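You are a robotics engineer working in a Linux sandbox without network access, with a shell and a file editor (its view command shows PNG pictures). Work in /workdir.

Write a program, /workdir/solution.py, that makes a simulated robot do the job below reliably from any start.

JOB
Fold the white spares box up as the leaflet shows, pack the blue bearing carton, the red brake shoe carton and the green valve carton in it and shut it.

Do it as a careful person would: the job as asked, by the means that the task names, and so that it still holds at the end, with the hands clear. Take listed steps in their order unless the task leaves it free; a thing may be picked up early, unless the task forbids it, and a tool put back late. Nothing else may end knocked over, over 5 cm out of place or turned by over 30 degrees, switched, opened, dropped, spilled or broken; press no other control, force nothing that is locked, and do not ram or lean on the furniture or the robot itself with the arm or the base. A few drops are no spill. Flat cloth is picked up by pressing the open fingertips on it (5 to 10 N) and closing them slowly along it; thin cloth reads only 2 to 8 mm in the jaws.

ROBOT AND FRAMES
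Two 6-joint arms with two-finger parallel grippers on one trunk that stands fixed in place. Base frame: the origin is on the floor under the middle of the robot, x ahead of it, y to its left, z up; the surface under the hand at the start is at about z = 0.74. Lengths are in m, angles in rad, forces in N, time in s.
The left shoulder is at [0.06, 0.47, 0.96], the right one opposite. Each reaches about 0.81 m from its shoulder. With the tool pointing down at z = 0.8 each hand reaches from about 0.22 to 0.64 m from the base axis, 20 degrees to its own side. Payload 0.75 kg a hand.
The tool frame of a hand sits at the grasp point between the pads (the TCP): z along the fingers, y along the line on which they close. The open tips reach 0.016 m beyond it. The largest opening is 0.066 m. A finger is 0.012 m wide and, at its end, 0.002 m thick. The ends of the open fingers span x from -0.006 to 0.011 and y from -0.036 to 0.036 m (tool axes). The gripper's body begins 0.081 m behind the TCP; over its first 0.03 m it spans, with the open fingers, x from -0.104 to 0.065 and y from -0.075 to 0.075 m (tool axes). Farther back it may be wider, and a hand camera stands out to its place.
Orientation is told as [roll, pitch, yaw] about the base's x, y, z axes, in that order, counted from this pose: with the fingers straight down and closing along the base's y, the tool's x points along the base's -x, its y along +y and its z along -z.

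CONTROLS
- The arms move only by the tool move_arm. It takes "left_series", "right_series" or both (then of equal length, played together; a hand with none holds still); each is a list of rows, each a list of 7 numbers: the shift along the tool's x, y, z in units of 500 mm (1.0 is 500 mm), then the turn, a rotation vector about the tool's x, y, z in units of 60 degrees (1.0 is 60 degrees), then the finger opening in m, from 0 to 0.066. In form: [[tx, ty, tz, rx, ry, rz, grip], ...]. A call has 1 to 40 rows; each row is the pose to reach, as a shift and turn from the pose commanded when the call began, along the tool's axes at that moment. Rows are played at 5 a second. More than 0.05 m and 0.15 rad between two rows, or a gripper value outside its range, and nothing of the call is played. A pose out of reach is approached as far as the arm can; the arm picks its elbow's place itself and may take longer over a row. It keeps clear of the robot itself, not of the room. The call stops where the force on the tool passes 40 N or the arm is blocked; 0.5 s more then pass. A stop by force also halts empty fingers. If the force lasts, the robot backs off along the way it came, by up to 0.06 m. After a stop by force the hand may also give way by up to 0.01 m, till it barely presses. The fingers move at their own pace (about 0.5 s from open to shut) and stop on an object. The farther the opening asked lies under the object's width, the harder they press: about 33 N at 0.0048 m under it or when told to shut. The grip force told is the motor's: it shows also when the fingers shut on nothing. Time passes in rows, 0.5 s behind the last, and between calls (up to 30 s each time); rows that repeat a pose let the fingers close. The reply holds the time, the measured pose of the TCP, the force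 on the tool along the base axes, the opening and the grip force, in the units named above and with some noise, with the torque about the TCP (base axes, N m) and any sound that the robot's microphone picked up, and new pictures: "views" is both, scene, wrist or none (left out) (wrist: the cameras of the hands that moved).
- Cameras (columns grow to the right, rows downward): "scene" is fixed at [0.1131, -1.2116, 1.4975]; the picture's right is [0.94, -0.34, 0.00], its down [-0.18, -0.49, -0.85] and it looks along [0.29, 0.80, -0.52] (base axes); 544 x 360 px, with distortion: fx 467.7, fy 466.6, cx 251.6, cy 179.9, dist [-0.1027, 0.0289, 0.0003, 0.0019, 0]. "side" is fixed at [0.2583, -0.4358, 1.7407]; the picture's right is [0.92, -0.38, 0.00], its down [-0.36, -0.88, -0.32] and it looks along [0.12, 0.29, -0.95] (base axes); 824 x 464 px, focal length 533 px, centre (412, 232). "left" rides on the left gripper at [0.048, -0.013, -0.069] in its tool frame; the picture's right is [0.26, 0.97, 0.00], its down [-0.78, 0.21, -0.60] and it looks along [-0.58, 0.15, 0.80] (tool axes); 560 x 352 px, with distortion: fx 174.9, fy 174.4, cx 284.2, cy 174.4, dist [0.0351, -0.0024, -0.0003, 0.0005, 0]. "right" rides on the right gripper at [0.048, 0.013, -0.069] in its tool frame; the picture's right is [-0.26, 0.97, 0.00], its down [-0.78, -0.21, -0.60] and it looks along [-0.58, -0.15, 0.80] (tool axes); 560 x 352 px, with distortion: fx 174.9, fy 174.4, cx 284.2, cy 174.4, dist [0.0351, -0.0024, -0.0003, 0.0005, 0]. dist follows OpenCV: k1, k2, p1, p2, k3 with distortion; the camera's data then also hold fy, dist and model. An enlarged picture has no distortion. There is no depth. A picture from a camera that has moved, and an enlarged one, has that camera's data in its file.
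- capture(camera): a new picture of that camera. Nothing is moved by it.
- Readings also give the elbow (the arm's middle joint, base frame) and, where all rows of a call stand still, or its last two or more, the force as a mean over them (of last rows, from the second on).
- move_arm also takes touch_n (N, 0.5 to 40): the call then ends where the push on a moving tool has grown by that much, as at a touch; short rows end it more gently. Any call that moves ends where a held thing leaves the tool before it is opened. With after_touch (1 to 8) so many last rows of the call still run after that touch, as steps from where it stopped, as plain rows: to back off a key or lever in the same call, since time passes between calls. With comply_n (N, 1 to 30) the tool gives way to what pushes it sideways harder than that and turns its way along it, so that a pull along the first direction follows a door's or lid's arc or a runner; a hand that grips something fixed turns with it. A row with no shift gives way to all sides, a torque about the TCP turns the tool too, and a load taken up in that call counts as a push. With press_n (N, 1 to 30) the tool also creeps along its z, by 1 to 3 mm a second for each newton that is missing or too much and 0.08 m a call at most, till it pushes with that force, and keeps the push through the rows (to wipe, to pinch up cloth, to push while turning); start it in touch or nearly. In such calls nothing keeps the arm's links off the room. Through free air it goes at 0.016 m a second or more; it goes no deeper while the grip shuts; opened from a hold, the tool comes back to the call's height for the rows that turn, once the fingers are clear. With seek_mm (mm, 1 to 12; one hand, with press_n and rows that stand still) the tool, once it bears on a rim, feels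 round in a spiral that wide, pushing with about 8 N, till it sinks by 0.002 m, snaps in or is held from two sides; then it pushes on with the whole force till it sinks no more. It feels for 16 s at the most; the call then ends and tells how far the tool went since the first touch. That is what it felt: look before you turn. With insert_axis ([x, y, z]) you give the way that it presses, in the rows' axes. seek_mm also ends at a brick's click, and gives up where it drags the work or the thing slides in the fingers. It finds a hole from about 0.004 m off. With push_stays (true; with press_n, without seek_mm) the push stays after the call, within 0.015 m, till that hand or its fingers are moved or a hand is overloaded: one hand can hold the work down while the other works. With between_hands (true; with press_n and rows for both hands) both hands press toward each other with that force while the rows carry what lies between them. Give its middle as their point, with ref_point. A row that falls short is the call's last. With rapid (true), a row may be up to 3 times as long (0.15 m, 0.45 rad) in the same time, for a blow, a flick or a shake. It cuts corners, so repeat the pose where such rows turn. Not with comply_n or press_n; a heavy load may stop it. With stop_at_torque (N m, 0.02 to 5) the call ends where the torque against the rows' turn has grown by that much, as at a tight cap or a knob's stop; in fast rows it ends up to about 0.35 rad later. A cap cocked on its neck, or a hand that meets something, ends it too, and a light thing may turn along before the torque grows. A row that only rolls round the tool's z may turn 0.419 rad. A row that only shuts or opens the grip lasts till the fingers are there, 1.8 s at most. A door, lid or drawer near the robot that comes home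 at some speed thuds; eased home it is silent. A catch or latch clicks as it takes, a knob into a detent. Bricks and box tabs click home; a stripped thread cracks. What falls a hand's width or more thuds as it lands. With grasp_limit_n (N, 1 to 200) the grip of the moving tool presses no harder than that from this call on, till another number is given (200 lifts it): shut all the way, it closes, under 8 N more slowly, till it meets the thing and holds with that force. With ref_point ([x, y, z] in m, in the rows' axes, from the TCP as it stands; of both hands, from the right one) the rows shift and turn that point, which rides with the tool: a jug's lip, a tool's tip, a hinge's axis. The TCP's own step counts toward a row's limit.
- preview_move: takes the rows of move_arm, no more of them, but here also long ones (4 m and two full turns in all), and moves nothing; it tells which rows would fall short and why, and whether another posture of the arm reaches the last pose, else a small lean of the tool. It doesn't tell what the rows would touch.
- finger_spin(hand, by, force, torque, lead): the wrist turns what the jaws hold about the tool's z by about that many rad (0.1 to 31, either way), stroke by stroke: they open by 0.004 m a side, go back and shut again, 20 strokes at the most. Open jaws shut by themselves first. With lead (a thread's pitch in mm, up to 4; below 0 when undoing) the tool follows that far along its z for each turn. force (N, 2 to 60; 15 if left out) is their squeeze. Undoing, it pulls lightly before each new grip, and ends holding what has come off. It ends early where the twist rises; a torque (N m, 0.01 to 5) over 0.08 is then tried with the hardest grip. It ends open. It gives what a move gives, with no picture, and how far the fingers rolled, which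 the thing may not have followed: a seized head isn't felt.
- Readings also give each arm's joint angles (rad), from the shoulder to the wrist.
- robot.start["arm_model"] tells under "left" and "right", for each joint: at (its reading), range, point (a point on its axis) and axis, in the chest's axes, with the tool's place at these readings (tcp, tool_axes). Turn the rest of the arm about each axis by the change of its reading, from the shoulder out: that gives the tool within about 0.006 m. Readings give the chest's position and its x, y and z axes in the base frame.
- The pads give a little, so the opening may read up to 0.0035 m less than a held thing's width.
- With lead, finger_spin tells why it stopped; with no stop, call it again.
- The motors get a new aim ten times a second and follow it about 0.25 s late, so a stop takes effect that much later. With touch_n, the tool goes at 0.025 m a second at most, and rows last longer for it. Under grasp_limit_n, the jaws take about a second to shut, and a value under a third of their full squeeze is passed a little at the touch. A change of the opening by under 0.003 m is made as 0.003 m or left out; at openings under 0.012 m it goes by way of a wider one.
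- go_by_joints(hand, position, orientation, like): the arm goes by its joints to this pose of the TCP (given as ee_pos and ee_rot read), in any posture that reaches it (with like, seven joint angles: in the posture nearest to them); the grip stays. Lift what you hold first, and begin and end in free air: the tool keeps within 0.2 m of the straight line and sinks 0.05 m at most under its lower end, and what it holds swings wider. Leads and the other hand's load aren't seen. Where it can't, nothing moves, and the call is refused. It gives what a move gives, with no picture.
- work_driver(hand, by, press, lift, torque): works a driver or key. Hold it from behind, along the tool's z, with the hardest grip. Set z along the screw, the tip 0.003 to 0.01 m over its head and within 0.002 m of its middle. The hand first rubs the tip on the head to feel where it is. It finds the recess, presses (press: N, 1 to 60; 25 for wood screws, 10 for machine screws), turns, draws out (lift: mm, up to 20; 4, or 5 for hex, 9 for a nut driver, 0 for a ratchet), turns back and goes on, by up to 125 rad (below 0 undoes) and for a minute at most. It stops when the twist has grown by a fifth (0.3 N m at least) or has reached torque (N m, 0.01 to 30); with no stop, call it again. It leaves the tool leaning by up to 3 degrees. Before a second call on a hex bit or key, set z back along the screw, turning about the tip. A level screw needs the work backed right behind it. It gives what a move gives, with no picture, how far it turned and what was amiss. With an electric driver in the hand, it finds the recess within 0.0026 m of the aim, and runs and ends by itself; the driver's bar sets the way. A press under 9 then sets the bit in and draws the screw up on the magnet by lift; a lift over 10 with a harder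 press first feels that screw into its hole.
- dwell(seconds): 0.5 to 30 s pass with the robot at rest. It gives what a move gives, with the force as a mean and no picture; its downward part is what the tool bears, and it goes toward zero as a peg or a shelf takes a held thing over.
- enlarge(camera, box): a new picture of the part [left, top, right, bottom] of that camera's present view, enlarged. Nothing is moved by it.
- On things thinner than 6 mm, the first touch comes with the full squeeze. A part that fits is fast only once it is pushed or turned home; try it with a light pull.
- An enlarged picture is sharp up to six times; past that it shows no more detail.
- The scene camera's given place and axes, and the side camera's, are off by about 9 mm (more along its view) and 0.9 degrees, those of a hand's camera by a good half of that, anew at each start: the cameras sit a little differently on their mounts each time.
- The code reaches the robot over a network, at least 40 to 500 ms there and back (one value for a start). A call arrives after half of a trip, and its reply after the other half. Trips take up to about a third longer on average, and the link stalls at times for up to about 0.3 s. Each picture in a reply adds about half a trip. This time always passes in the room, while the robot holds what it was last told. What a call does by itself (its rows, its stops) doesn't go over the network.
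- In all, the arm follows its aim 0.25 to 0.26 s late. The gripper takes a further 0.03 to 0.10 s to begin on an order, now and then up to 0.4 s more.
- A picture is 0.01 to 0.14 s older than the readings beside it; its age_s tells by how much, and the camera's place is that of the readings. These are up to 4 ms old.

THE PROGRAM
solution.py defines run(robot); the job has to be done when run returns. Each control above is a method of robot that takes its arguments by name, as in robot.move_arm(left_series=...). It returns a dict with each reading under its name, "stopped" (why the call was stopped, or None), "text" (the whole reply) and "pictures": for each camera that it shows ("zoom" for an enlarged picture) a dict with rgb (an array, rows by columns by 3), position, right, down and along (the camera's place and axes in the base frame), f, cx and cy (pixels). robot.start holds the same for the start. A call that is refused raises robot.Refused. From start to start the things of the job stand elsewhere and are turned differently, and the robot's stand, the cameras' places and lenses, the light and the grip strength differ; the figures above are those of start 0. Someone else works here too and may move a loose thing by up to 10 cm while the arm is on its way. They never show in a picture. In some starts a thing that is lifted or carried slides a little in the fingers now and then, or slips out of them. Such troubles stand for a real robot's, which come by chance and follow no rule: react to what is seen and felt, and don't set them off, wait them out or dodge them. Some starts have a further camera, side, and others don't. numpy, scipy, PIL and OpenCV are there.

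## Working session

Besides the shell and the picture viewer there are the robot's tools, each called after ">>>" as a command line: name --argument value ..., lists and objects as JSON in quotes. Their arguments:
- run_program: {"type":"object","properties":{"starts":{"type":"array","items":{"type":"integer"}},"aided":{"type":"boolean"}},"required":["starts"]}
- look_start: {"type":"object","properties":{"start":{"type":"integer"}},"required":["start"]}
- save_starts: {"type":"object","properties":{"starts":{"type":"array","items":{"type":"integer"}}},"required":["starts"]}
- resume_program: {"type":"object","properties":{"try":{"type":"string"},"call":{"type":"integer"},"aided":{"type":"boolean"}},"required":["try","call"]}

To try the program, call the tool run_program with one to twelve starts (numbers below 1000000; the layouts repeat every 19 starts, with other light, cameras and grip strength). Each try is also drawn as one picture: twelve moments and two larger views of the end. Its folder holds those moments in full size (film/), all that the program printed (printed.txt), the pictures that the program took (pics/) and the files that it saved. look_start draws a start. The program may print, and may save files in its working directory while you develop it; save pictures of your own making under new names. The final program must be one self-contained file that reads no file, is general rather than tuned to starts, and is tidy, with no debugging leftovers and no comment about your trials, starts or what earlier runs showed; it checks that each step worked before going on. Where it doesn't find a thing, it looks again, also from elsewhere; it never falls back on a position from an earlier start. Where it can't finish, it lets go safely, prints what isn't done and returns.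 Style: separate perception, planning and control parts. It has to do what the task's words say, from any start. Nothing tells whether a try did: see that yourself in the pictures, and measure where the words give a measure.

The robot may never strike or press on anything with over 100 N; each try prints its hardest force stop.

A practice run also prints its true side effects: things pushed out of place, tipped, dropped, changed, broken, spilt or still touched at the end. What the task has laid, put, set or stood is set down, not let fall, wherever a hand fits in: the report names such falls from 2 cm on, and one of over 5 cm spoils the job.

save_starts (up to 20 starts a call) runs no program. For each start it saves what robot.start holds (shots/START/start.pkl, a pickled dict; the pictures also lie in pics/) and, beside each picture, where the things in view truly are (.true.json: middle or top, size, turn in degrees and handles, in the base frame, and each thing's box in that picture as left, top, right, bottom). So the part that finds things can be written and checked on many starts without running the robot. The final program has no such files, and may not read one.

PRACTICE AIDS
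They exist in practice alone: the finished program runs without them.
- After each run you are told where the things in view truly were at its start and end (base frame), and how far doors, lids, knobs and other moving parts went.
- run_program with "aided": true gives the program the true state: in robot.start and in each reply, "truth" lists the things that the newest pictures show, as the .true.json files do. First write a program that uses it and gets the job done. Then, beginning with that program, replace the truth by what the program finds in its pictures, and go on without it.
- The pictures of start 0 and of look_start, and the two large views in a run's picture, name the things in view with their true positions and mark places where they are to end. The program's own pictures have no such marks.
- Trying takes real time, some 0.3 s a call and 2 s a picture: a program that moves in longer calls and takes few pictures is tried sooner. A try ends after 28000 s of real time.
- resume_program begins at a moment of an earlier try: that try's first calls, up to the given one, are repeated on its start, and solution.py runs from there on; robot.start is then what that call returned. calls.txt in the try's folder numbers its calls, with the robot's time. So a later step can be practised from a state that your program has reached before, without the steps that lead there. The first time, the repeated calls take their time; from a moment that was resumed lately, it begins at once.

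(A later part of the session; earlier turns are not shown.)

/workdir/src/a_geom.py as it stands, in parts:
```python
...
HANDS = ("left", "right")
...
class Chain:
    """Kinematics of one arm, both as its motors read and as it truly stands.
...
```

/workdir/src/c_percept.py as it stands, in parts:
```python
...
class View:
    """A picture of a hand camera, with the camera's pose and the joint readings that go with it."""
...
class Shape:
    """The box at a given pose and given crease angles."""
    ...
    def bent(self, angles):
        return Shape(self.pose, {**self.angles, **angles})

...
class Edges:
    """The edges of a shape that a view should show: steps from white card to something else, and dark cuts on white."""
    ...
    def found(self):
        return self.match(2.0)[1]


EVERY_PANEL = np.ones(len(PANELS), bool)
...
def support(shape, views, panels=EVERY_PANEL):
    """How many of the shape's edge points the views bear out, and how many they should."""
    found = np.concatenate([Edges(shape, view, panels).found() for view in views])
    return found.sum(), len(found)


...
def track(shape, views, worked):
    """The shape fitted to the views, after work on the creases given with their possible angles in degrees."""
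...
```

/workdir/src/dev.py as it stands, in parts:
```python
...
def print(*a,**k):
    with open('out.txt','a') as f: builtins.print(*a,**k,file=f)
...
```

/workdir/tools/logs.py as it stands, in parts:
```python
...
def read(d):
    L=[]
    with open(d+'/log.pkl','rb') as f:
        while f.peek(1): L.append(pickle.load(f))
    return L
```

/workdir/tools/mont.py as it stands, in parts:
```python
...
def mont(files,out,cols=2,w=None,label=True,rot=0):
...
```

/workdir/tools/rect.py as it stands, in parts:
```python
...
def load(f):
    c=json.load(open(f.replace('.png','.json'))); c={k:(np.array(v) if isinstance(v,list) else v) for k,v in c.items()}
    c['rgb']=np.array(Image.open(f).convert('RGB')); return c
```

```bash
cd /workdir && cat tools/t1.py tools/rect.py tools/res.py; ls runs/050_start1/pics | tail -22; cat tools/mock.py
```

```text
import sys,time,pickle,json,glob
exec(''.join(open('/workdir/src/'+f).read() for f in ('a_geom.py','b_model.py','c_percept.py','d_control.py')))
from mont import mont
from PIL import Image
np.set_printoptions(suppress=True,linewidth=170)
def draw(shape,view,panels=EVERY_PANEL):
    im=np.uint8(np.clip(view.rgb*200,0,255)).copy(); e=Edges(shape,view,panels); f=e.found()
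    for u,g,s in zip(e.pixel,f,e.sign): cv2.circle(im,tuple((u*16).astype(int)),14,((0,200,0) if s else (0,120,255)) if g>.5 else (255,0,0),-1,cv2.LINE_AA,4)
    return Image.fromarray(im)
if __name__=='__main__':
  ims=[]
  for s in range(24):
    st=pickle.load(open(f'/workdir/shots/{s}/start.pkl','rb')); o=[]
    for h in HANDS:
        p=st['pictures'][h]; a=Arm(h,st,p); v=View(p,white_of(p),a.chain,a.q); P0=v.pose
        t=time.time(); sh=search_table(Shape(pose([0.42,-0.1,TABLE]),{n:0. for n in PANELS}),[v]); t1=time.time()
        sh,N=refine(sh,[v],(20,16,12,8,5,3,2),[1e-6]*3,{},[0.015]*3+[0.07]*3); t2=time.time()
        f,n=support(sh,[v]); o+=[h[0],sh.pose[:2,3].round(2),'%d/%d'%(f,n),'%.2f'%np.median(abs(Edges(sh,v,EVERY_PANEL).match(3)[0]))]
        if h=='right' and (f<.8*n or s<2): ims.append(draw(sh,v))
    print(s,*o,'%.2f %.2f'%(t1-t,t2-t1))
  mont(ims[:6],'/workdir/v/a.png',3)
import numpy as np, json, cv2
from PIL import Image
def load(f):
    c=json.load(open(f.replace('.png','.json'))); c={k:(np.array(v) if isinstance(v,list) else v) for k,v in c.items()}
    c['rgb']=np.array(Image.open(f).convert('RGB')); return c
"python3 tools/res.py runs/xxx call step [last]: writes src/res.py with the controller's state at that call"
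import sys,pickle,base64,logs,os,glob
d=sys.argv[1].rstrip('/'); L=[e for e in logs.read(d) if e['n']<=int(sys.argv[2])]; e=dict(L[-1]); k=d.split('start')[-1]
e['reply']=[x for x in L if 'left_ee_pos' in x['reply']][-1]['reply']; del e['kw']
c=[f for f in sorted(glob.glob('/workdir/runs/*_start%s/cal.pkl'%k)) if f.split('/')[-2]<=d.split('/')[-1]][-1]
e['chains'],e['gauge']=pickle.load(open(c,'rb')); e['AM']=pickle.load(open('/workdir/shots/0/start.pkl','rb'))['arm_model']
e['step']=sys.argv[3]; e['last']=(sys.argv[4:] or [''])[0]
open('/workdir/src/res.py','w').write('\nimport base64\nRES=pickle.loads(base64.b64decode(%r))\n'%base64.b64encode(pickle.dumps(e)))
589_zoom.json
589_zoom.png
591_left.json
591_left.png
592_zoom.json
592_zoom.png
601_left.json
601_left.png
602_zoom.json
602_zoom.png
604_left.json
604_left.png
606_left.json
606_left.png
607_zoom.json
607_zoom.png
609_left.json
609_left.png
610_zoom.json
610_zoom.png
612_left.json
612_left.png
"""kinematic dry run of the whole job: python3 tools/mock.py starts..."""
import sys,pickle,json,glob,os,numpy as np,traceback
from scipy.spatial.transform import Rotation as Rot
exec(''.join(open(f).read() for f in sorted(glob.glob('/workdir/src/[a-z]_*.py'))))
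Arm.trim=lambda s:0
def survey(s,worked):
    middle=np.clip(s.pose[:3,3],(0.37,-0.25,TABLE),(0.43,-0.08,TABLE)); height=max(0.15,np.vstack(s.shape.corners())[:,2].max()-TABLE+0.06)
    for o,r,l in s.LOOKOUTS[:2]: s.rig.move([PARKED['left']],[Way(pose(middle+[*o,height],rot(EZ*r*DEG)@rot(-EY*l*DEG)@DOWN),OPEN)]*2)
    n=next(iter(worked),None); a=s.angles.get(n,0)/DEG
    if n=='front' and a<45: s.expect(front=a+25)
    elif n and n not in('front','back'): s.expect(**{n:90 if 'ear' in n else 22 if a<19 else 78 if n=='inner' else 86})
Box.survey=survey; Box.confirm=Box.follow=lambda *a:0
Finder.glimpse=lambda s,c,*a:C[c]
Finder.room=lambda s,c:np.minimum(GRID[...,0]-0.25,0.1)
_pack=Packer.pack; _hs=handy_spot
def pack(s,colour,c): M.width=c.size[1]; _pack(s,colour,c); C[colour]=Carton(*apply(s.box.pose,[*BERTHS[colour],0])[:2],101*DEG,c.size)
Packer.pack=pack
def handy_spot(room,c,*a):
    g=_hs(room,c,*a); M.after=c,g; return g
_shift=Packer.shift
def shift(s,colour,c,*a): _shift(s,colour,c,*a); C[colour]=Carton(*M.after[1][:2],np.arctan2(c.pose[1,0],c.pose[0,0]),c.size)
Packer.shift=shift
def attempt(s,a):
    try: a()
    except Trouble as t: raise RuntimeError(t)
Job.attempt=attempt
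class Mock:
    class Refused(Exception): pass
    def __init__(s,st):
        s.start=st; s.now=dict(st); s.arms={h:Arm(h,st,st['pictures'][h]) for h in HANDS}; s.warn=set(); s.n=0
        for h,a in s.arms.items(): a.chain.tip=np.zeros(3)
    def move_arm(s,**kw):
        s.n+=1
        for h in HANDS:
            if h+'_series' not in kw: continue
            a=s.arms[h]; o=a.aim
            for r in kw[h+'_series']:
                a.aim=o@pose(np.array(r[:3])*.5,rot(np.array(r[3:6])*np.pi/3)); a.q,m=a.chain.solve(a.aim,a.q)
                if m>0.003 or abs(a.q[4])<0.15 or a.q[2]<0.4 or abs(a.q[5])>2.9:
                    w=(h,'/'.join(f.name for f in traceback.extract_stack()[2:-3] if f.name not in('repeat','attempt','<lambda>')))
                    if w not in s.warn: print('  mock:',*w,round(m,4),a.q.round(2)); s.warn.add(w)
            s.now[h+'_ee_pos']=a.aim[:3,3].tolist(); s.now[h+'_ee_rot']=Rot.from_matrix(a.aim[:3,:3]@DOWN).as_euler('xyz').tolist(); g=kw.get('grasp_limit_n',99)
            s.now[h+'_joint angles']=np.insert(a.q,2,0).tolist(); s.now[h+'_opening']=s.width if g<50 and h=='left' else r[6]+(0.006 if g<50 else 0); s.now[h+'_grasp_force']=30; n=len(kw[h+'_series'])
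        s.now['time']+=n*.2+.9; s.now['stopped']=None
        return dict(s.now)
    def __getattr__(s,n): return lambda **k: dict(s.now)
for k in sys.argv[1:] or ['0']:
    T={t['name']:t for f in glob.glob('/workdir/shots/%s/pics/*.true.json'%k) for t in json.load(open(f))['things']}; b=T['white spares box']
    calibrate=lambda rig: Shape(pose([*b['centre'][:2],TABLE],rot(EZ*(b['yaw']-180)*DEG)),FLAT)
    C={n.split()[0]:Carton(*t['centre'][:2],t['yaw']*DEG,CARTONS[n.split()[0]]) for n,t in T.items() if 'carton' in n and n.split()[0] in CARTONS}
    M=Mock(pickle.load(open('/workdir/shots/%s/start.pkl'%k,'rb')))
    try: run(M); print(k,'mock ok',round(M.now['time']),M.n)
    except Exception as e: print(k,'FAIL',repr(e),[(f.name,f.lineno) for f in traceback.extract_tb((e.__context__ or e).__traceback__)])
```

```bash
cd /workdir && cat tools/logs.py tools/mont.py && cat > tools/rp.py <<'EOF'
"""offline replay helpers"""
import sys,time,pickle,json,glob,os
sys.path.insert(0,'/workdir/tools')
exec(''.join(open(f).read() for f in sorted(glob.glob('/workdir/src/[a-z]_*.py'))))
from mont import mont
from rect import load
from PIL import Image
np.set_printoptions(suppress=True,linewidth=170)
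short=lambda n: ''.join(w[0] for w in n.split()) if ' ' in n else n
def records(f):
    out=[]
    if not os.path.exists(f): return out
    with open(f,'rb') as h:
        while True:
            try: out.append(pickle.load(h))
            except EOFError: return out
class Run:
    def __init__(s,d):
        s.d=d=d.rstrip('/'); k=d.split('start')[-1]
        c=[f for f in sorted(glob.glob('/workdir/runs/*_start%s/cal.pkl'%k)) if f.split('/')[-2]<=d.split('/')[-1]][-1]
        ch,s.gauge=records(c)[-1]; s.chains={}
        for h in HANDS: s.chains[h]=Chain.__new__(Chain); s.chains[h].__dict__.update(ch[h])
        s.pics=sorted((f for f in glob.glob(d+'/pics/*.png') if not os.path.basename(f).startswith('000')),key=lambda f:int(os.path.basename(f).split('_')[0]))
        s.looks=records(d+'/looks.pkl'); s.cartons=records(d+'/cartons.pkl')
    def view(s,r):
        f=s.pics[r['id'][1]]; assert r['id'][0] in f,(f,r['id'])
        v=View(load(f),r['white'],s.chains[r.get('hand') or ('left' if r['id'][0]=='zoom' else r['id'][0])],r['q']); v.file=f; return v
def draw(shape,view,panels=EVERY_PANEL,k=2):
    im=cv2.resize(np.uint8(np.clip(view.rgb*200,0,255)),None,fx=k,fy=k,interpolation=cv2.INTER_CUBIC); e=Edges(shape,view,panels); f=e.found()
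    for u,g,s in zip(e.pixel,f,e.sign): cv2.circle(im,tuple((((u+.5)*k-.5)*16).astype(int)),22,((0,200,0) if s else (0,120,255)) if g>.5 else (255,0,0),-1,cv2.LINE_AA,4)
    return Image.fromarray(im)
EOF
cat > /tmp/a.py <<'EOF'
exec(open('/workdir/tools/rp.py').read())
R=Run('/workdir/runs/050_start2'); L=[l for l in R.looks if l['n']==299][0]
vs=[R.view(v) for v in L['views']]; sh=track(Shape(*L['guess']),vs,L['worked'])
moving=np.any([sh.CARRIES[n] for n in L['worked']],0)
tr=sh.bent({k:L['ang'][k] for k in ('front','top','inner')})
print(support(sh,vs,moving),support(tr,vs,moving))
mont([draw(s,v) for s in (sh,tr) for v in vs],'/workdir/v/a.png',2)
EOF
python3 /tmp/a.py
```

```text
import pickle
def read(d):
    L=[]
    with open(d+'/log.pkl','rb') as f:
        while f.peek(1): L.append(pickle.load(f))
    return L
import sys
from PIL import Image, ImageDraw
def mont(files,out,cols=2,w=None,label=True,rot=0):
    ims=[Image.open(f).convert('RGB') if isinstance(f,str) else f for f in files]
    if rot: ims=[i.rotate(rot,expand=False) for i in ims]
    if w: ims=[i.resize((w,int(i.height*w/i.width)),Image.LANCZOS) for i in ims]
    W=max(i.width for i in ims);H=max(i.height for i in ims)
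    rows=(len(ims)+cols-1)//cols
    M=Image.new('RGB',(W*cols,H*rows))
    for k,i in enumerate(ims):
        if label and isinstance(files[k],str):
            d=ImageDraw.Draw(i); s='/'.join(files[k].split('/')[-3:]).replace('pics/','').replace('.png','')
            d.rectangle([0,0,6*len(s)+4,12],fill=(0,0,0)); d.text((2,0),s,fill=(255,255,0))
        M.paste(i,((k%cols)*W,(k//cols)*H))
    M.save(out)
if __name__=='__main__':
    mont(sys.argv[4:],sys.argv[1],int(sys.argv[2]),int(sys.argv[3]) or None)
(np.float64(47.0), 66) (np.float64(39.0), 39)
```

View /workdir/v/a.png

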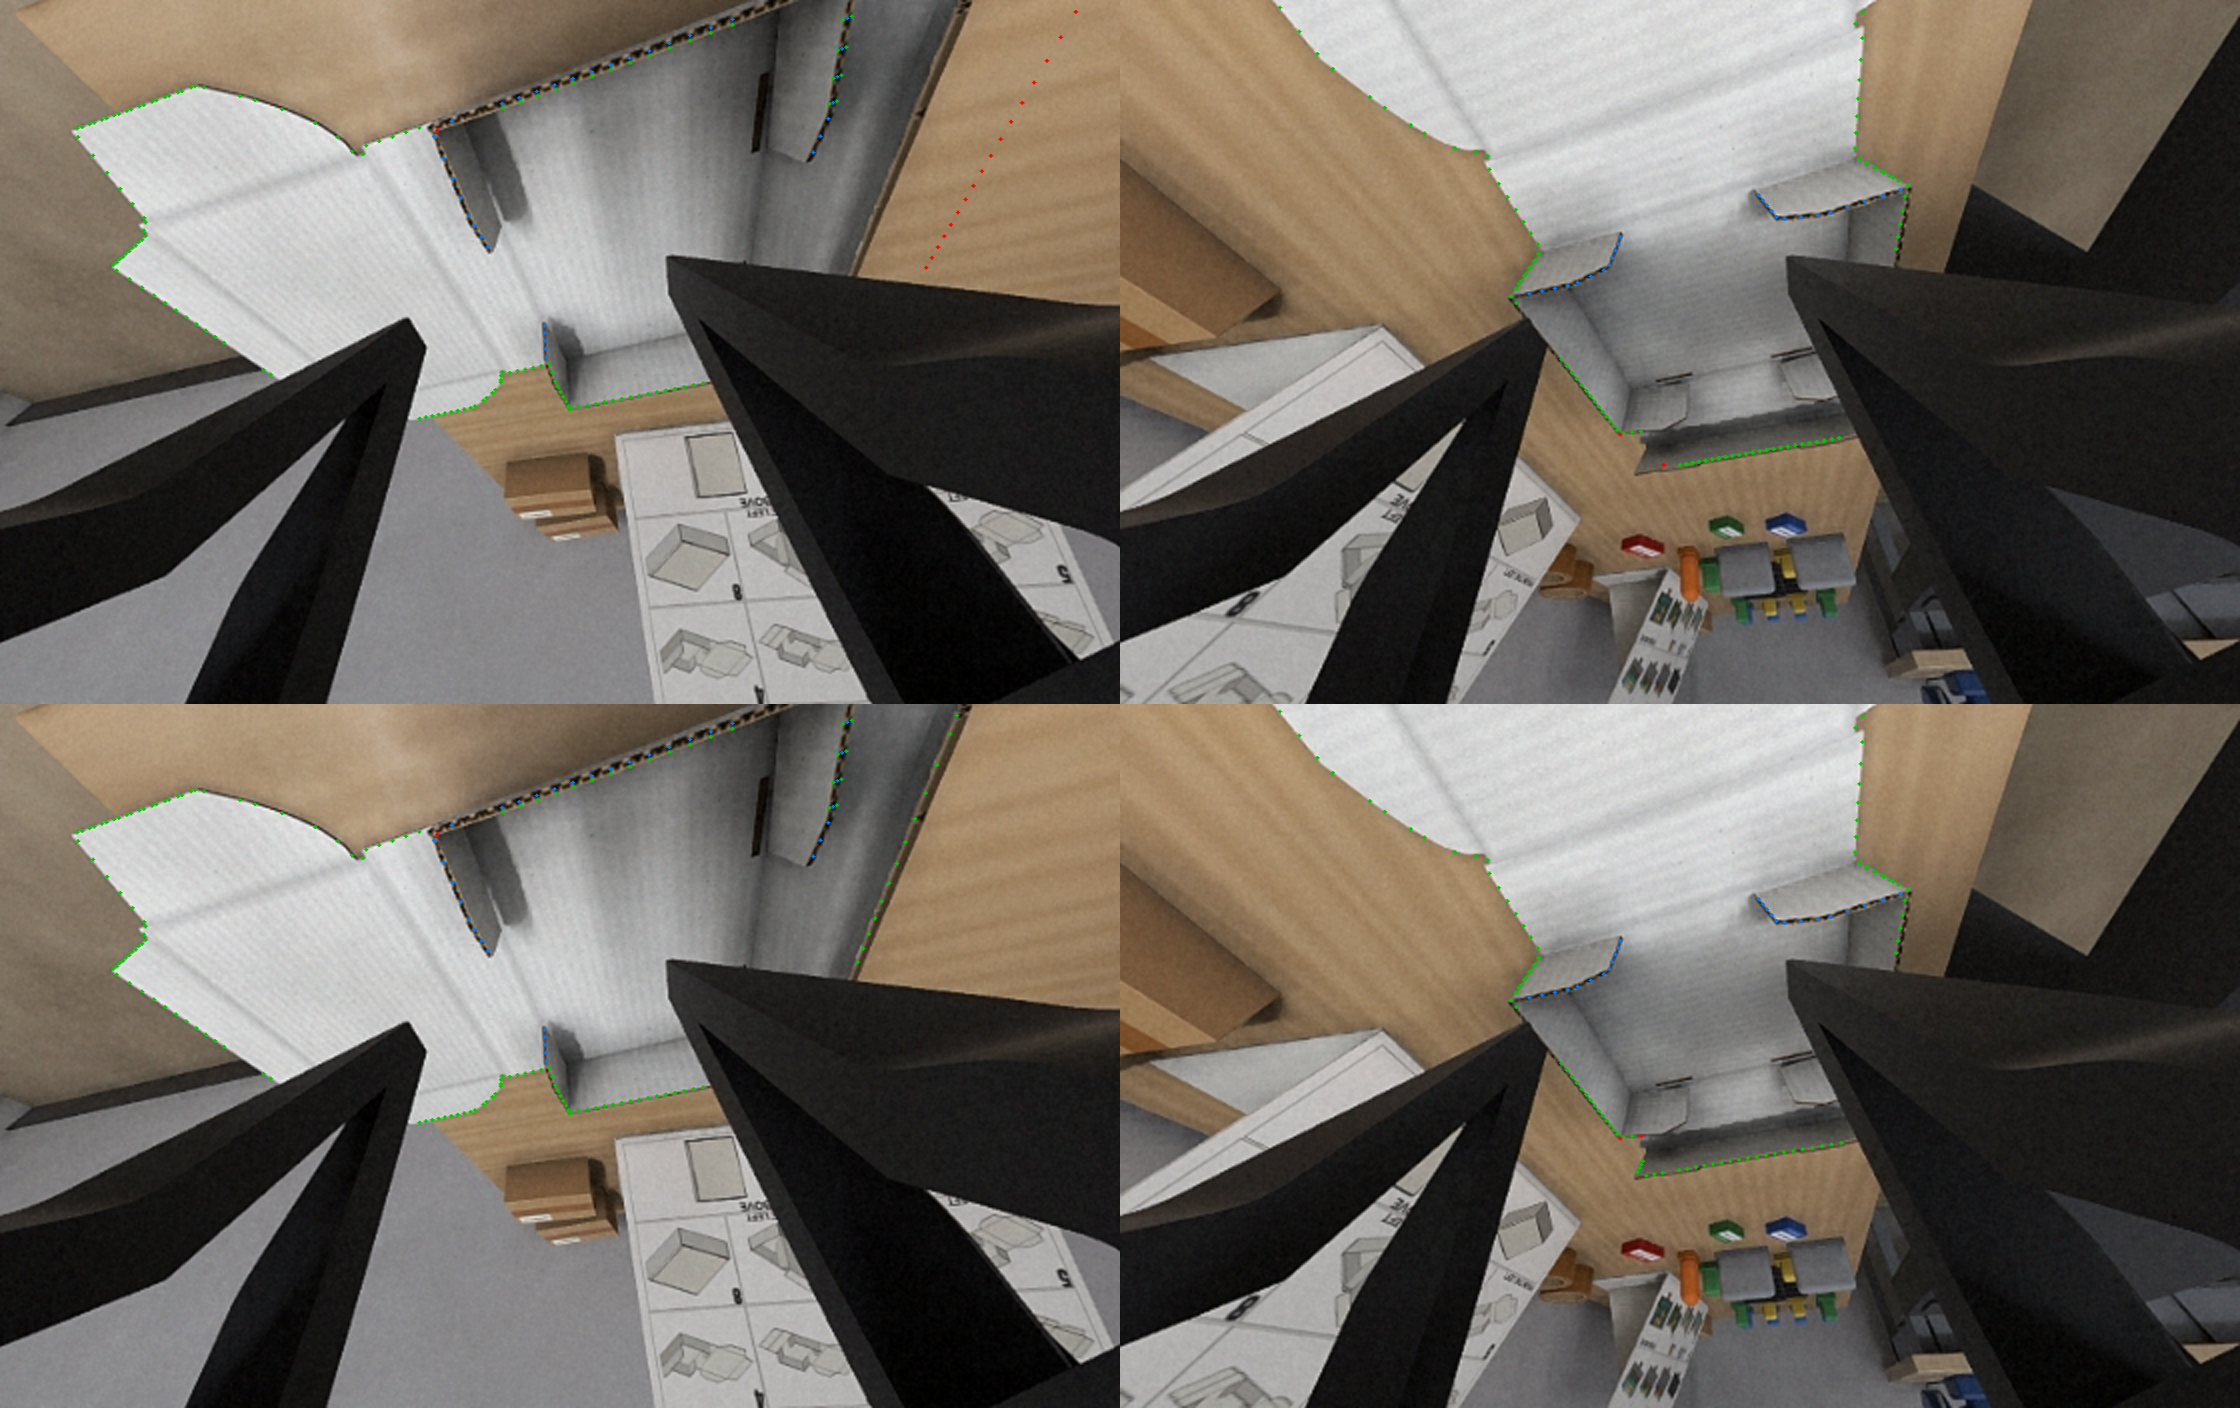

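```bash
cd /workdir && P=runs/050_start1/pics; python3 tools/mont.py v/a.png 3 560 $P/601_left.png $P/602_zoom.png $P/604_left.png $P/606_left.png $P/607_zoom.png $P/610_zoom.png; awk '$1>=516' runs/050_start1/out.txt | cut -c1-170
```

```text
== find_box call 0 wall 0 cpu 1
CAL gauge [-1.1  1.6] 0.12 [12, 12] [2.2 0.9 0.9 1.4 1.2 1.  1.3 1.7 1.6 1.3 1.8 1.6 0.7 0.7 1.3 1.5 1.8 1.  1.7 0.5 0.6 1.1 0.9 0.8]
CAL left tip [ 2.9 -0.3 18.3] mount [-6.2  0.5  3.2] joints [ 0.5  0.  -0.2 -2.1 -0.1 -4.3] wall 74 cpu 11
CAL right tip [ 1.6 -0.  19.7] mount [-2.   1.4  0.4] joints [ 0.1  0.1 -0.8 -0.4  0.7 -0.2] wall 74 cpu 11
== raise_sides call 53 wall 74 cpu 11
== turn_ears_in call 134 wall 234 cpu 16
== raise_front call 178 wall 352 cpu 19
== make_room call 272 wall 512 cpu 28
== lock_front call 281 wall 521 cpu 29
== raise_lid call 383 wall 712 cpu 42
Starting this step afresh: the right hand falls short
== pack call 515 wall 974 cpu 52
516 t1148 l(13 247 242) e(-0 -0 2) g65.7/0 r(-127 -318 269) e(-2 -1 -1) g65.7/0
518  CARTON green [0.411 0.184] (array([55., 40., 18.]), array([ 84., 270.]), 'err', array([-0.4, -1.8]), 0)
519 t1150 l(86 270 102) e(2 0 2) g65.7/0
521  CARTON green [0.414 0.19 ] (array([55., 40., 18.]), array([ 86., 269.]), 'err', array([ 0.8, -2.3]), 1)
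522 t1152 l(88 267 37) e(2 -2 1) g55.7/0
523 t1154 l(86 268 7) e(1 -1 1) g55.7/0
524 t1156 l(86 267 6) e(0 -1 -0) g39.0/12
525 t1160 l(-23 -42 84) e(-1 -0 -5) g39.0/12 green [0.37, -0.13, 0.826] 100.0 tilt 27
526 t1162 l(-22 -48 16) e(-0 -6 7) g39.1/13 green [0.371, -0.134, 0.759] 100.0 tilt 15
527 t1165 l(-21 -44 109) e(1 -2 -4) g46.0/0 green [0.371, -0.135, 0.752] 100.0
528 t1168 l(13 245 241) e(-0 -2 1) g65.9/0 r(-129 -319 269) e(-3 -1 -1) g65.7/0
530  CARTON green [ 0.363 -0.128] (array([55., 40., 18.]), array([-23., -48.]), 'err', array([ 0.7, -2.8]), 0)
531 t1170 l(12 245 241) e(-1 -1 1) g65.9/0 r(-129 -319 269) e(-3 -1 -1) g65.7/0
533  CARTON blue [0.564 0.205] (array([60., 45., 18.]), array([235., 258.]), 'err', array([-1.9, -2.4]), 0)
534 t1175 l(234 254 99) e(-2 -3 -1) g65.9/0
536  CARTON blue [0.576 0.211] (array([60., 45., 18.]), array([237., 258.]), 'err', array([ 0.1, -1.9]), 0)
537 t1177 l(237 257 36) e(-1 -1 -0) g61.0/0
538 t1179 l(235 259 4) e(-2 1 -2) g61.0/0
539 t1181 l(234 260 0) e(-3 2 -6) g44.5/13 blue [0.567, 0.216, 0.749] -126.0
540 t1185 l(-32 27 84) e(-0 1 -5) g44.5/12 blue [0.347, -0.062, 0.832] -80.0 tilt 9
541 t1187 l(-31 26 5) e(1 0 -4) g44.6/14 blue [0.348, -0.063, 0.753] -80.0 tilt 1
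542 t1190 l(-30 26 110) e(2 -0 -3) g51.5/0
543 t1193 l(14 250 241) e(1 3 1) g65.9/0 r(-130 -319 269) e(-4 -2 -1) g65.7/0
545  CARTON blue [ 0.363 -0.071] None
546 t1196 l(168 258 200) e(1 0 0) g65.9/0 r(-130 -319 269) e(-4 -2 -1) g65.7/0
548 t1199 l(8 113 170) e(-0 -3 -0) g65.9/0 r(-130 -319 269) e(-4 -2 -1) g65.7/0
550  CARTON blue [ 0.363 -0.065] None
551 t1203 l(-74 162 180) e(0 0 -0) g65.9/0 r(-130 -319 269) e(-4 -2 -0) g65.7/0
553  CARTON blue [ 0.336 -0.077] None
554 t1206 l(117 412 219) e(1 2 -1) g65.9/0 r(-130 -319 269) e(-4 -2 -0) g65.7/0
Stopped, as the blue carton is not to be found. Not done: packing the cartons, shutting the box.
```

View /workdir/v/a.png

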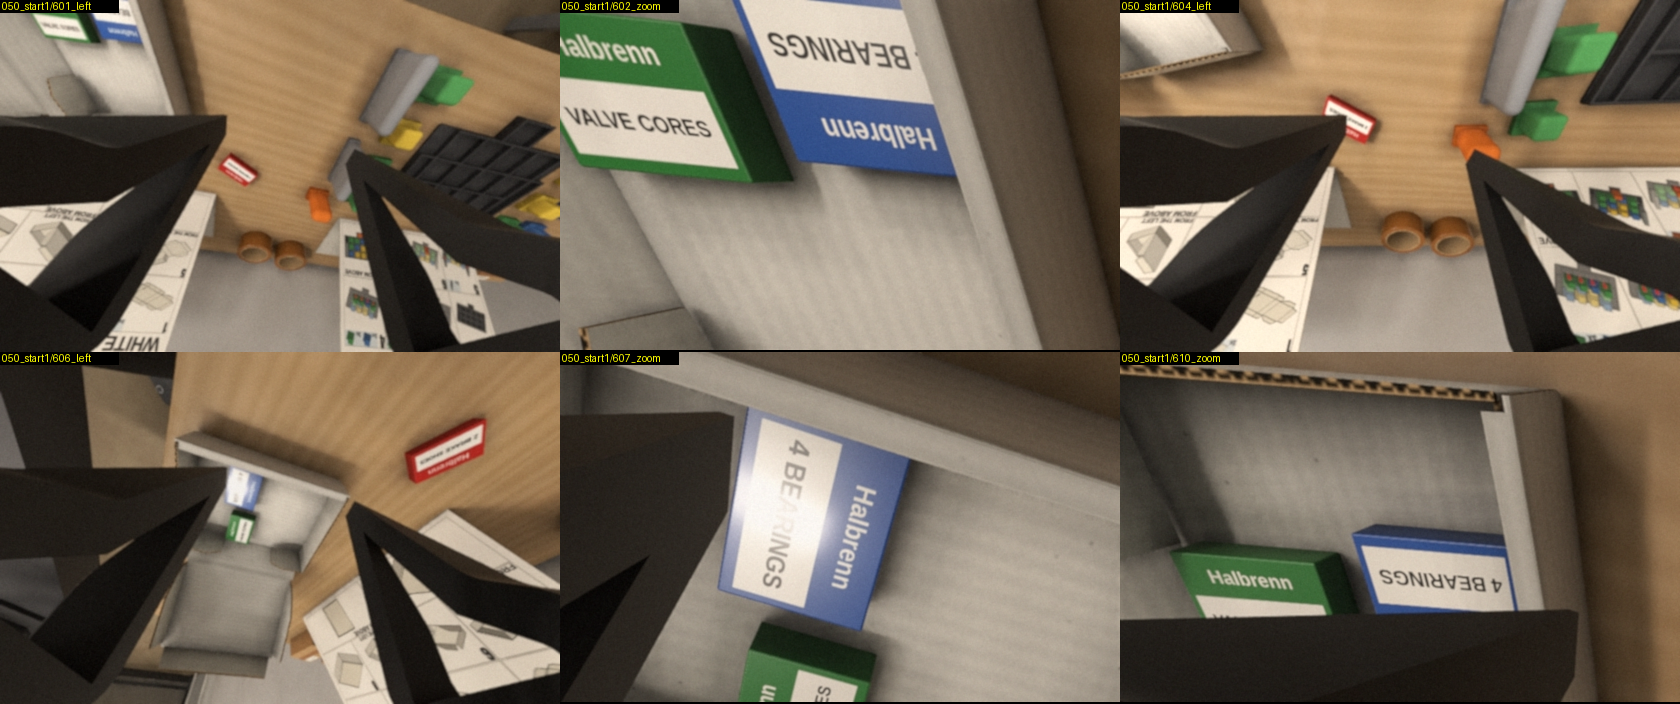

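```bash
cd /workdir && cat > o.sh <<'EOF'
# sh o.sh run first last
awk -v a=$2 -v b=$3 '$1+0>=a && $1+0<=b' /workdir/runs/$1/out.txt | cut -c1-${4:-160}; echo
EOF
sh o.sh 050_start3 54 62; sh o.sh 050_start3 90 107; sh o.sh 050_start3 125 131;  sh o.sh 050_start3 210 217; sh o.sh 050_start2 230 242; sh o.sh 050_start1 384 401;  sh o.sh 050_start1 434 442 250
cat > /tmp/a.py <<'EOF'
import sys; sys.path.insert(0,'/workdir/tools')
import logs,numpy as np
np.set_printoptions(suppress=True,precision=2)
L=logs.read('runs/050_start3')
for e in L:
    if 100<=e['n']<=106 and 'right_wrist_force' in e['reply']: print(e['n'],e['reply']['right_wrist_force'],e['reply']['right_joint angles'],e['reply'].get('stopped'))
EOF
python3 /tmp/a.py
```

```text
54 t74 r(-1 -60 45) e(-1 -0 1) g0.0/21
56 t77 r(-0 -59 3) e(-0 1 1) g0.0/22
57 t80 r(69 -196 3) e(-2 -0 2) g0.0/21 box 0.431 -0.210 -20.8
58 t82 r(71 -194 85) e(0 2 0) g0.0/21
62  LOOK False 30/301 err(-18.8 -31.3 20.3)
62  LOOK True 288/298 err(-0.6 -0.9 0.0)

90 t140 r(-125 -32 51) e(3 -2 1) g65.9/0
92 t143 r(-128 -32 -0) e(-1 -2 -2) g65.9/0
93 t144 r(-125 -32 0) e(-1 -2 -1) g56.9/10
94 t146 r(-114 -30 19) e(0 -0 -3) g46.4/0 ns 13
95 t150 r(-127 -30 101) e(1 -0 1) g65.9/0 box 0.425 -0.237 -6.3
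99  LOOK True 268/286 err(-0.1 -0.8 0.0) ns 14/13
100 t160 r(-127 -30 49) e(0 0 -1) g65.9/0
102 t163 r(-129 -31 -0) e(-2 -1 -1) g65.9/0
103 t164 r(-125 -31 -0) e(-1 -1 -2) g53.6/12
104 t166 r(-116 -30 20) e(-3 0 -1) g50.0/10 ns 62
105 t167 r(-117 -29 21) e(11 1 -79) g52.6/0 ns 27 STOP stopped in row 2 (right hand): the force on the tool passed its limit at 42 N (the readings are from afte
106 t168 r(-118 -28 25) e(-2 1 4) g63.0/0 box 0.427 -0.235 -6.8
107 t170 r(-85 -29 81) e(-1 -1 0) g65.9/0

125 t219 r(127 -28 50) e(-1 2 -0) g65.9/0
127 t222 r(127 -30 -2) e(-0 0 -3) g65.2/0
128 t223 r(124 -31 -1) e(0 -1 -3) g59.0/11
129 t225 r(112 -32 17) e(-3 -2 -6) g44.6/0 box 0.423 -0.238 -8.7 fs 7
130 t229 r(128 -31 98) e(1 -1 -2) g65.9/0

210 t449 r(1 165 48) e(1 -1 -1) g65.9/0
212 t453 r(1 164 -2) e(1 -2 -3) g65.2/0
213 t454 r(-0 162 -1) e(-0 -1 -3) g60.1/10
214 t456 r(-3 151 17) e(-3 -3 -6) g46.1/0 box 0.409 -0.255 -1.9
215 t460 r(-1 166 98) e(-1 -0 -2) g65.5/0 box 0.409 -0.257 -2.0

230 t554 r(0 178 54) e(0 1 -1) g66.0/0
232 t557 r(2 169 4) e(2 0 -2) g43.1/0
233 t559 r(2 147 32) e(2 1 2) g2.2/24 top 11 inner 65
234 t560 r(2 147 32) e(2 1 2) g2.2/24
235 t562 r(1 145 29) e(1 -1 -1) g0.0/19 box 0.414 -0.272 -0.2 top 1 inner 33
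236 t565 r(-1 119 17) e(-1 2 0) g0.0/18 box 0.414 -0.274 -0.2
238 t574 r(2 143 100) e(2 -2 -1) g40.0/0
242  LOOK False 48/376 err(1.8 43.8 0.0) inner 26/32
242  LOOK True 330/350 err(-0.5 1.0 -0.4) inner 38/32

384 t841 r(-120 -225 49) e(-1 1 -2) g60.8/0
386 t845 r(-120 -225 -0) e(-0 1 -2) g60.4/0
387 t846 r(-115 -225 0) e(0 1 -1) g50.3/9
388 t849 r(-104 -224 16) e(2 2 -4) g39.0/0 box 0.383 -0.084 10.9
389 t852 r(-117 -224 101) e(2 2 1) g61.0/0 box 0.387 -0.081 11.8
393  LOOK True 326/335 err(1.2 1.5 -0.2) inner 84/99 nw 1/0
394 t863 r(-118 -225 51) e(1 1 1) g61.0/0
396 t866 r(-120 -225 -0) e(-0 1 -2) g61.0/0
397 t868 r(-115 -225 0) e(1 1 -2) g50.9/10
398 t870 r(-104 -225 15) e(2 1 -4) g38.4/0 box 0.390 -0.079 11.5 nw 4
399 t874 r(-119 -224 101) e(0 2 1) g60.4/0 box 0.395 -0.076 11.6

434 t954 r(119 -226 52) e(-0 0 1) g60.8/0
436 t958 r(119 -226 -1) e(-1 0 -3) g60.6/0
437 t959 r(116 -226 -1) e(0 0 -3) g52.8/9
438 t961 r(104 -224 14) e(-3 2 -7) g39.7/0 box 0.391 -0.086 10.0 fw 15 right hand out of reach, approached as far as the arm canrow 8 (row 8: the arm can't take that pose from this posture; short by 0.018 m and 0.07 rad)
439 t963 r(106 -224 17) e(2 -0 3) g50.5/0
440 t965 r(66 -224 62) e(-11 1 -15) g62.5/0 box 0.382 -0.086 7.6
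441 t967 r(25 -228 110) e(-12 1 -13) g65.5/0

100 [1.3, 1.1, 4.5] [0.805, 0.234, 0.0, 2.22, -0.136, 0.672, -0.627] None
102 [0.6, 1.3, 20.8] [0.806, 0.38, 0.0, 2.238, -0.147, 0.513, -0.611] None
103 [-9.5, -6.3, 20.2] [0.794, 0.387, 0.0, 2.222, -0.143, 0.525, -0.628] None
104 [-16.9, -11.8, 30.6] [0.503, 0.747, 0.0, 1.667, 0.314, 1.426, -1.185] None
105 [7.0, 2.5, 2.6] [0.503, 0.749, 0.0, 1.662, 0.319, 1.436, -1.173] stopped in row 2 (right hand): the force on the tool passed its limit at 42 N (the readings are from after the stop); the commanded pose is now the measured one
106 [2.8, 2.1, 5.9] [0.504, 0.742, 0.0, 1.663, 0.323, 1.449, -1.168] None
```

```bash
cd /workdir && cat > /tmp/a.py <<'EOF'
exec(open('/workdir/tools/rp.py').read())
import logs
R=Run('/workdir/runs/050_start1'); print(R.chains['right'].limits.round(2).tolist())
L=logs.read('runs/050_start1')
for e in L:
    if (436<=e['n']<=466) and 'right_wrist_force' in e['reply'] and e['name']=='move_arm': print(e['n'],e['reply']['right_wrist_force'],np.array(e['reply']['right_joint angles'])[Chain.JOINTS].round(2),e['arms']['right']['wanted_q'].round(2))
for d in ('0','1','2','3'):
  L=logs.read('runs/050_start'+d)
  print(d,[(e['n'],h[0],int(np.linalg.norm(e['reply'][h+'_wrist_force']))) for e in L for h in HANDS if h+'_wrist_force' in e['reply'] and np.linalg.norm(e['reply'][h+'_wrist_force'])>31])
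EOF
python3 /tmp/a.py; sh o.sh 050_start1 446 515 | grep -v LOOK
```

```text
[[-3.05, 3.05], [-1.82, 1.22], [0.03, 3.11], [-3.05, 3.05], [-1.83, 2.2], [-3.05, 3.05]]
436 [-9.4, -3.9, 20.8] [ 0.36  0.9   1.17  0.02  1.1  -1.41] [ 0.36  0.89  1.17  0.01  1.11 -1.41]
437 [11.3, 3.1, 9.6] [ 0.36  0.89  1.19  0.02  1.1  -1.41] [ 0.36  0.88  1.2   0.01  1.09 -1.41]
438 [0.8, -0.1, 8.7] [ 0.42  0.58  1.96 -1.59  0.11  0.22] [ 0.43  0.59  2.04 -2.5   0.27  1.13]
439 [1.2, 0.0, 9.4] [ 0.42  0.58  1.96 -1.6   0.11  0.22] [ 0.42  0.58  1.96 -1.59  0.11  0.22]
440 [8.1, 2.6, -6.6] [ 0.44  0.38  2.09 -0.94  0.15 -0.42] [ 0.44  0.36  2.07 -0.93  0.16 -0.44]
441 [7.1, 3.1, -6.2] [ 0.46  0.16  2.2  -0.5   0.27 -0.87] [ 0.45  0.15  2.17 -0.52  0.26 -0.85]
442 [-4.2, -5.9, 0.0] [ 1.02  0.25  1.83 -0.16  1.    1.1 ] [ 1.01  0.23  1.81 -0.18  1.01  1.1 ]
444 [-3.0, -2.4, 0.7] [ 0.6   0.26  1.8   0.14  1.03 -1.04] [ 0.59  0.24  1.78  0.14  1.03 -1.03]
446 [1.4, 1.1, 3.6] [ 0.36  0.74  1.36  0.01  1.11 -1.35] [ 0.36  0.72  1.33  0.01  1.12 -1.34]
447 [2.0, 0.8, -5.3] [ 0.36  0.72  1.32  0.02  1.13 -1.34] [ 0.36  0.72  1.33  0.01  1.12 -1.34]
449 [-0.5, -1.4, 18.0] [ 0.36  0.81  1.35  0.02  1.02 -1.34] [ 0.36  0.81  1.34  0.01  1.02 -1.34]
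450 [9.5, 2.1, 3.8] [ 0.36  0.79  1.39  0.02  1.   -1.33] [ 0.36  0.8   1.37  0.02  1.01 -1.34]
451 [-2.4, -2.2, 22.5] [ 0.47  0.54  2.14 -2.41  0.32  1.15] [ 0.47  0.55  2.13 -2.41  0.35  1.13]
452 [-9.4, -3.0, -0.1] [ 0.36  0.63  1.3   0.02  1.23 -1.34] [ 0.36  0.65  1.28  0.01  1.24 -1.34]
453 [0.1, 0.9, -5.7] [ 1.05  0.21  1.83 -0.19  1.02  1.14] [ 1.03  0.21  1.83 -0.18  1.    1.13]
455 [-7.6, -4.6, -1.3] [ 0.62  0.21  1.82  0.13  1.02 -1.  ] [ 0.61  0.22  1.82  0.13  1.02 -1.01]
457 [1.1, 0.5, 3.1] [ 0.35  0.78  1.19  0.05  1.33 -1.33] [ 0.34  0.78  1.19  0.05  1.32 -1.34]
459 [-2.0, -1.2, 2.9] [ 0.35  0.84  1.28  0.05  1.18 -1.34] [ 0.34  0.85  1.26  0.05  1.19 -1.34]
460 [12.8, 4.1, -5.0] [ 0.35  0.75  1.38  0.06  1.17 -1.33] [ 0.35  0.76  1.37  0.05  1.17 -1.34]
461 [13.9, 4.4, -4.1] [ 0.35  0.75  1.38  0.06  1.17 -1.33] [ 0.35  0.76  1.37  0.05  1.17 -1.34]
462 [2.7, 1.4, 3.2] [ 0.57  0.6   2.34 -2.58  0.77  1.44] [ 0.57  0.61  2.34 -2.59  0.78  1.45]
464 [1.5, 0.4, -5.7] [ 0.38  0.55  1.44  0.02  1.18 -1.3 ] [ 0.37  0.55  1.45  0.02  1.18 -1.31]
465 [-4.3, -8.1, -1.2] [ 1.06  0.21  1.85 -0.2   1.    1.17] [ 1.05  0.2   1.85 -0.18  1.    1.15]
0 [(76, 'r', 31), (295, 'r', 33), (296, 'r', 35), (332, 'r', 36), (333, 'r', 37), (402, 'r', 33), (403, 'r', 32), (404, 'r', 37)]
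1 [(77, 'r', 37), (294, 'r', 31), (296, 'r', 32), (298, 'r', 31), (309, 'r', 33), (310, 'r', 39), (333, 'r', 31), (342, 'r', 31), (343, 'r', 36), (416, 'r', 38)]
2 [(76, 'r', 32)]
3 [(104, 'r', 36), (340, 'r', 33), (341, 'r', 36), (374, 'r', 35), (375, 'r', 39), (436, 'r', 31), (437, 'r', 33), (438, 'r', 35)]
446 t977 r(108 -229 31) e(-12 -3 -19) g60.4/0
447 t978 r(120 -225 51) e(1 1 1) g60.4/0
449 t981 r(115 -226 -1) e(-4 0 -2) g60.2/0
450 t983 r(109 -227 -1) e(-5 -1 -2) g49.0/4
451 t986 r(100 -227 16) e(-6 -1 -3) g39.1/10 box 0.375 -0.086 5.6 fw 63
452 t990 r(118 -223 103) e(-2 3 3) g60.0/0 fw 31
457 t1000 r(126 -223 59) e(-1 3 2) g65.9/0
459 t1003 r(115 -223 4) e(-3 3 -1) g39.0/0
460 t1005 r(98 -226 24) e(-2 0 1) g1.9/33 box 0.375 -0.087 5.0 tilt 1 fw 78
461 t1006 r(98 -226 24) e(-2 0 1) g1.9/33 box 0.375 -0.087 5.0 tilt 1
462 t1010 r(82 -224 17) e(2 2 4) g1.9/34 box 0.377 -0.088 4.8 tilt 1 fw 143
463 t1018 box 0.376 -0.088 4.7 tilt 1
464 t1022 r(103 -220 104) e(0 6 3) g39.7/0 box 0.374 -0.091 6.6 fw 85
469 t1034 r(-22 -309 52) e(-2 1 2) g60.8/0
471 t1038 r(-24 -308 -1) e(-4 1 -2) g60.8/0
472 t1039 r(-24 -306 -0) e(-4 -0 -2) g54.0/10
473 t1042 r(-21 -300 18) e(-1 -1 -3) g43.1/0 flap 22 STOP stopped in row 8 (right hand): the held thing left the tool; the commanded pose is now the measured on
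474 t1043 l(-29 397 270) e(-0 2 0) g65.9/0 r(-21 -299 18) e(-1 -1 -3) g43.7/0 STOP stopped in row 1 (right hand): the held thing left the tool; the commanded po
475 t1044 l(-29 397 270) e(-0 2 0) g65.9/0 r(-19 -298 17) e(1 0 -4) g42.2/0
476 t1048 r(-23 -308 99) e(-3 2 -1) g60.6/0 box 0.377 -0.086 7.0
481 t1059 r(-23 -320 49) e(-3 2 0) g65.5/0
483 t1061 r(-18 -313 5) e(2 1 0) g38.6/0
484 t1063 r(-15 -296 31) e(5 -3 1) g1.9/33 box 0.378 -0.089 7.2 flap 78
485 t1064 r(-14 -295 32) e(6 -2 2) g1.9/33
486 t1068 r(-18 -266 18) e(2 -2 1) g1.9/33 box 0.379 -0.087 6.5 flap 146
488 t1080 r(-17 -290 101) e(3 2 -0) g39.7/0 box 0.375 -0.090 7.0 flap 87
493 t1089 r(101 -15 73) e(-1 -5 -8) g65.7/0
494 t1090 r(103 -12 77) e(1 -2 -4) g65.7/0
496 t1093 r(102 -11 13) e(0 -1 -4) g1.7/33
497 t1096 r(105 -6 101) e(2 4 -0) g39.7/0 box 0.382 -0.086 10.5
502 t1107 l(29 97 83) e(-1 2 -1) g7.2/0
504 t1110 l(30 79 51) e(0 -1 -3) g8.6/4
505 t1112 r(-97 -225 71) e(0 3 2) g65.7/0
507 t1114 r(-95 -185 14) e(3 2 2) g29.8/0
508 t1120 r(-96 -74 106) e(1 -3 -1) g1.7/33 box 0.384 -0.087 10.9 tilt 1 back 87 nw 91 lid 4
509 t1128 box 0.384 -0.087 11.0 tilt 1
510 t1133 r(-98 -127 215) e(-1 1 3) g29.8/0 nw 86 lid 0
511 t1135 l(32 109 114) e(2 -1 0) g7.2/0
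512 t1139 back 39
```

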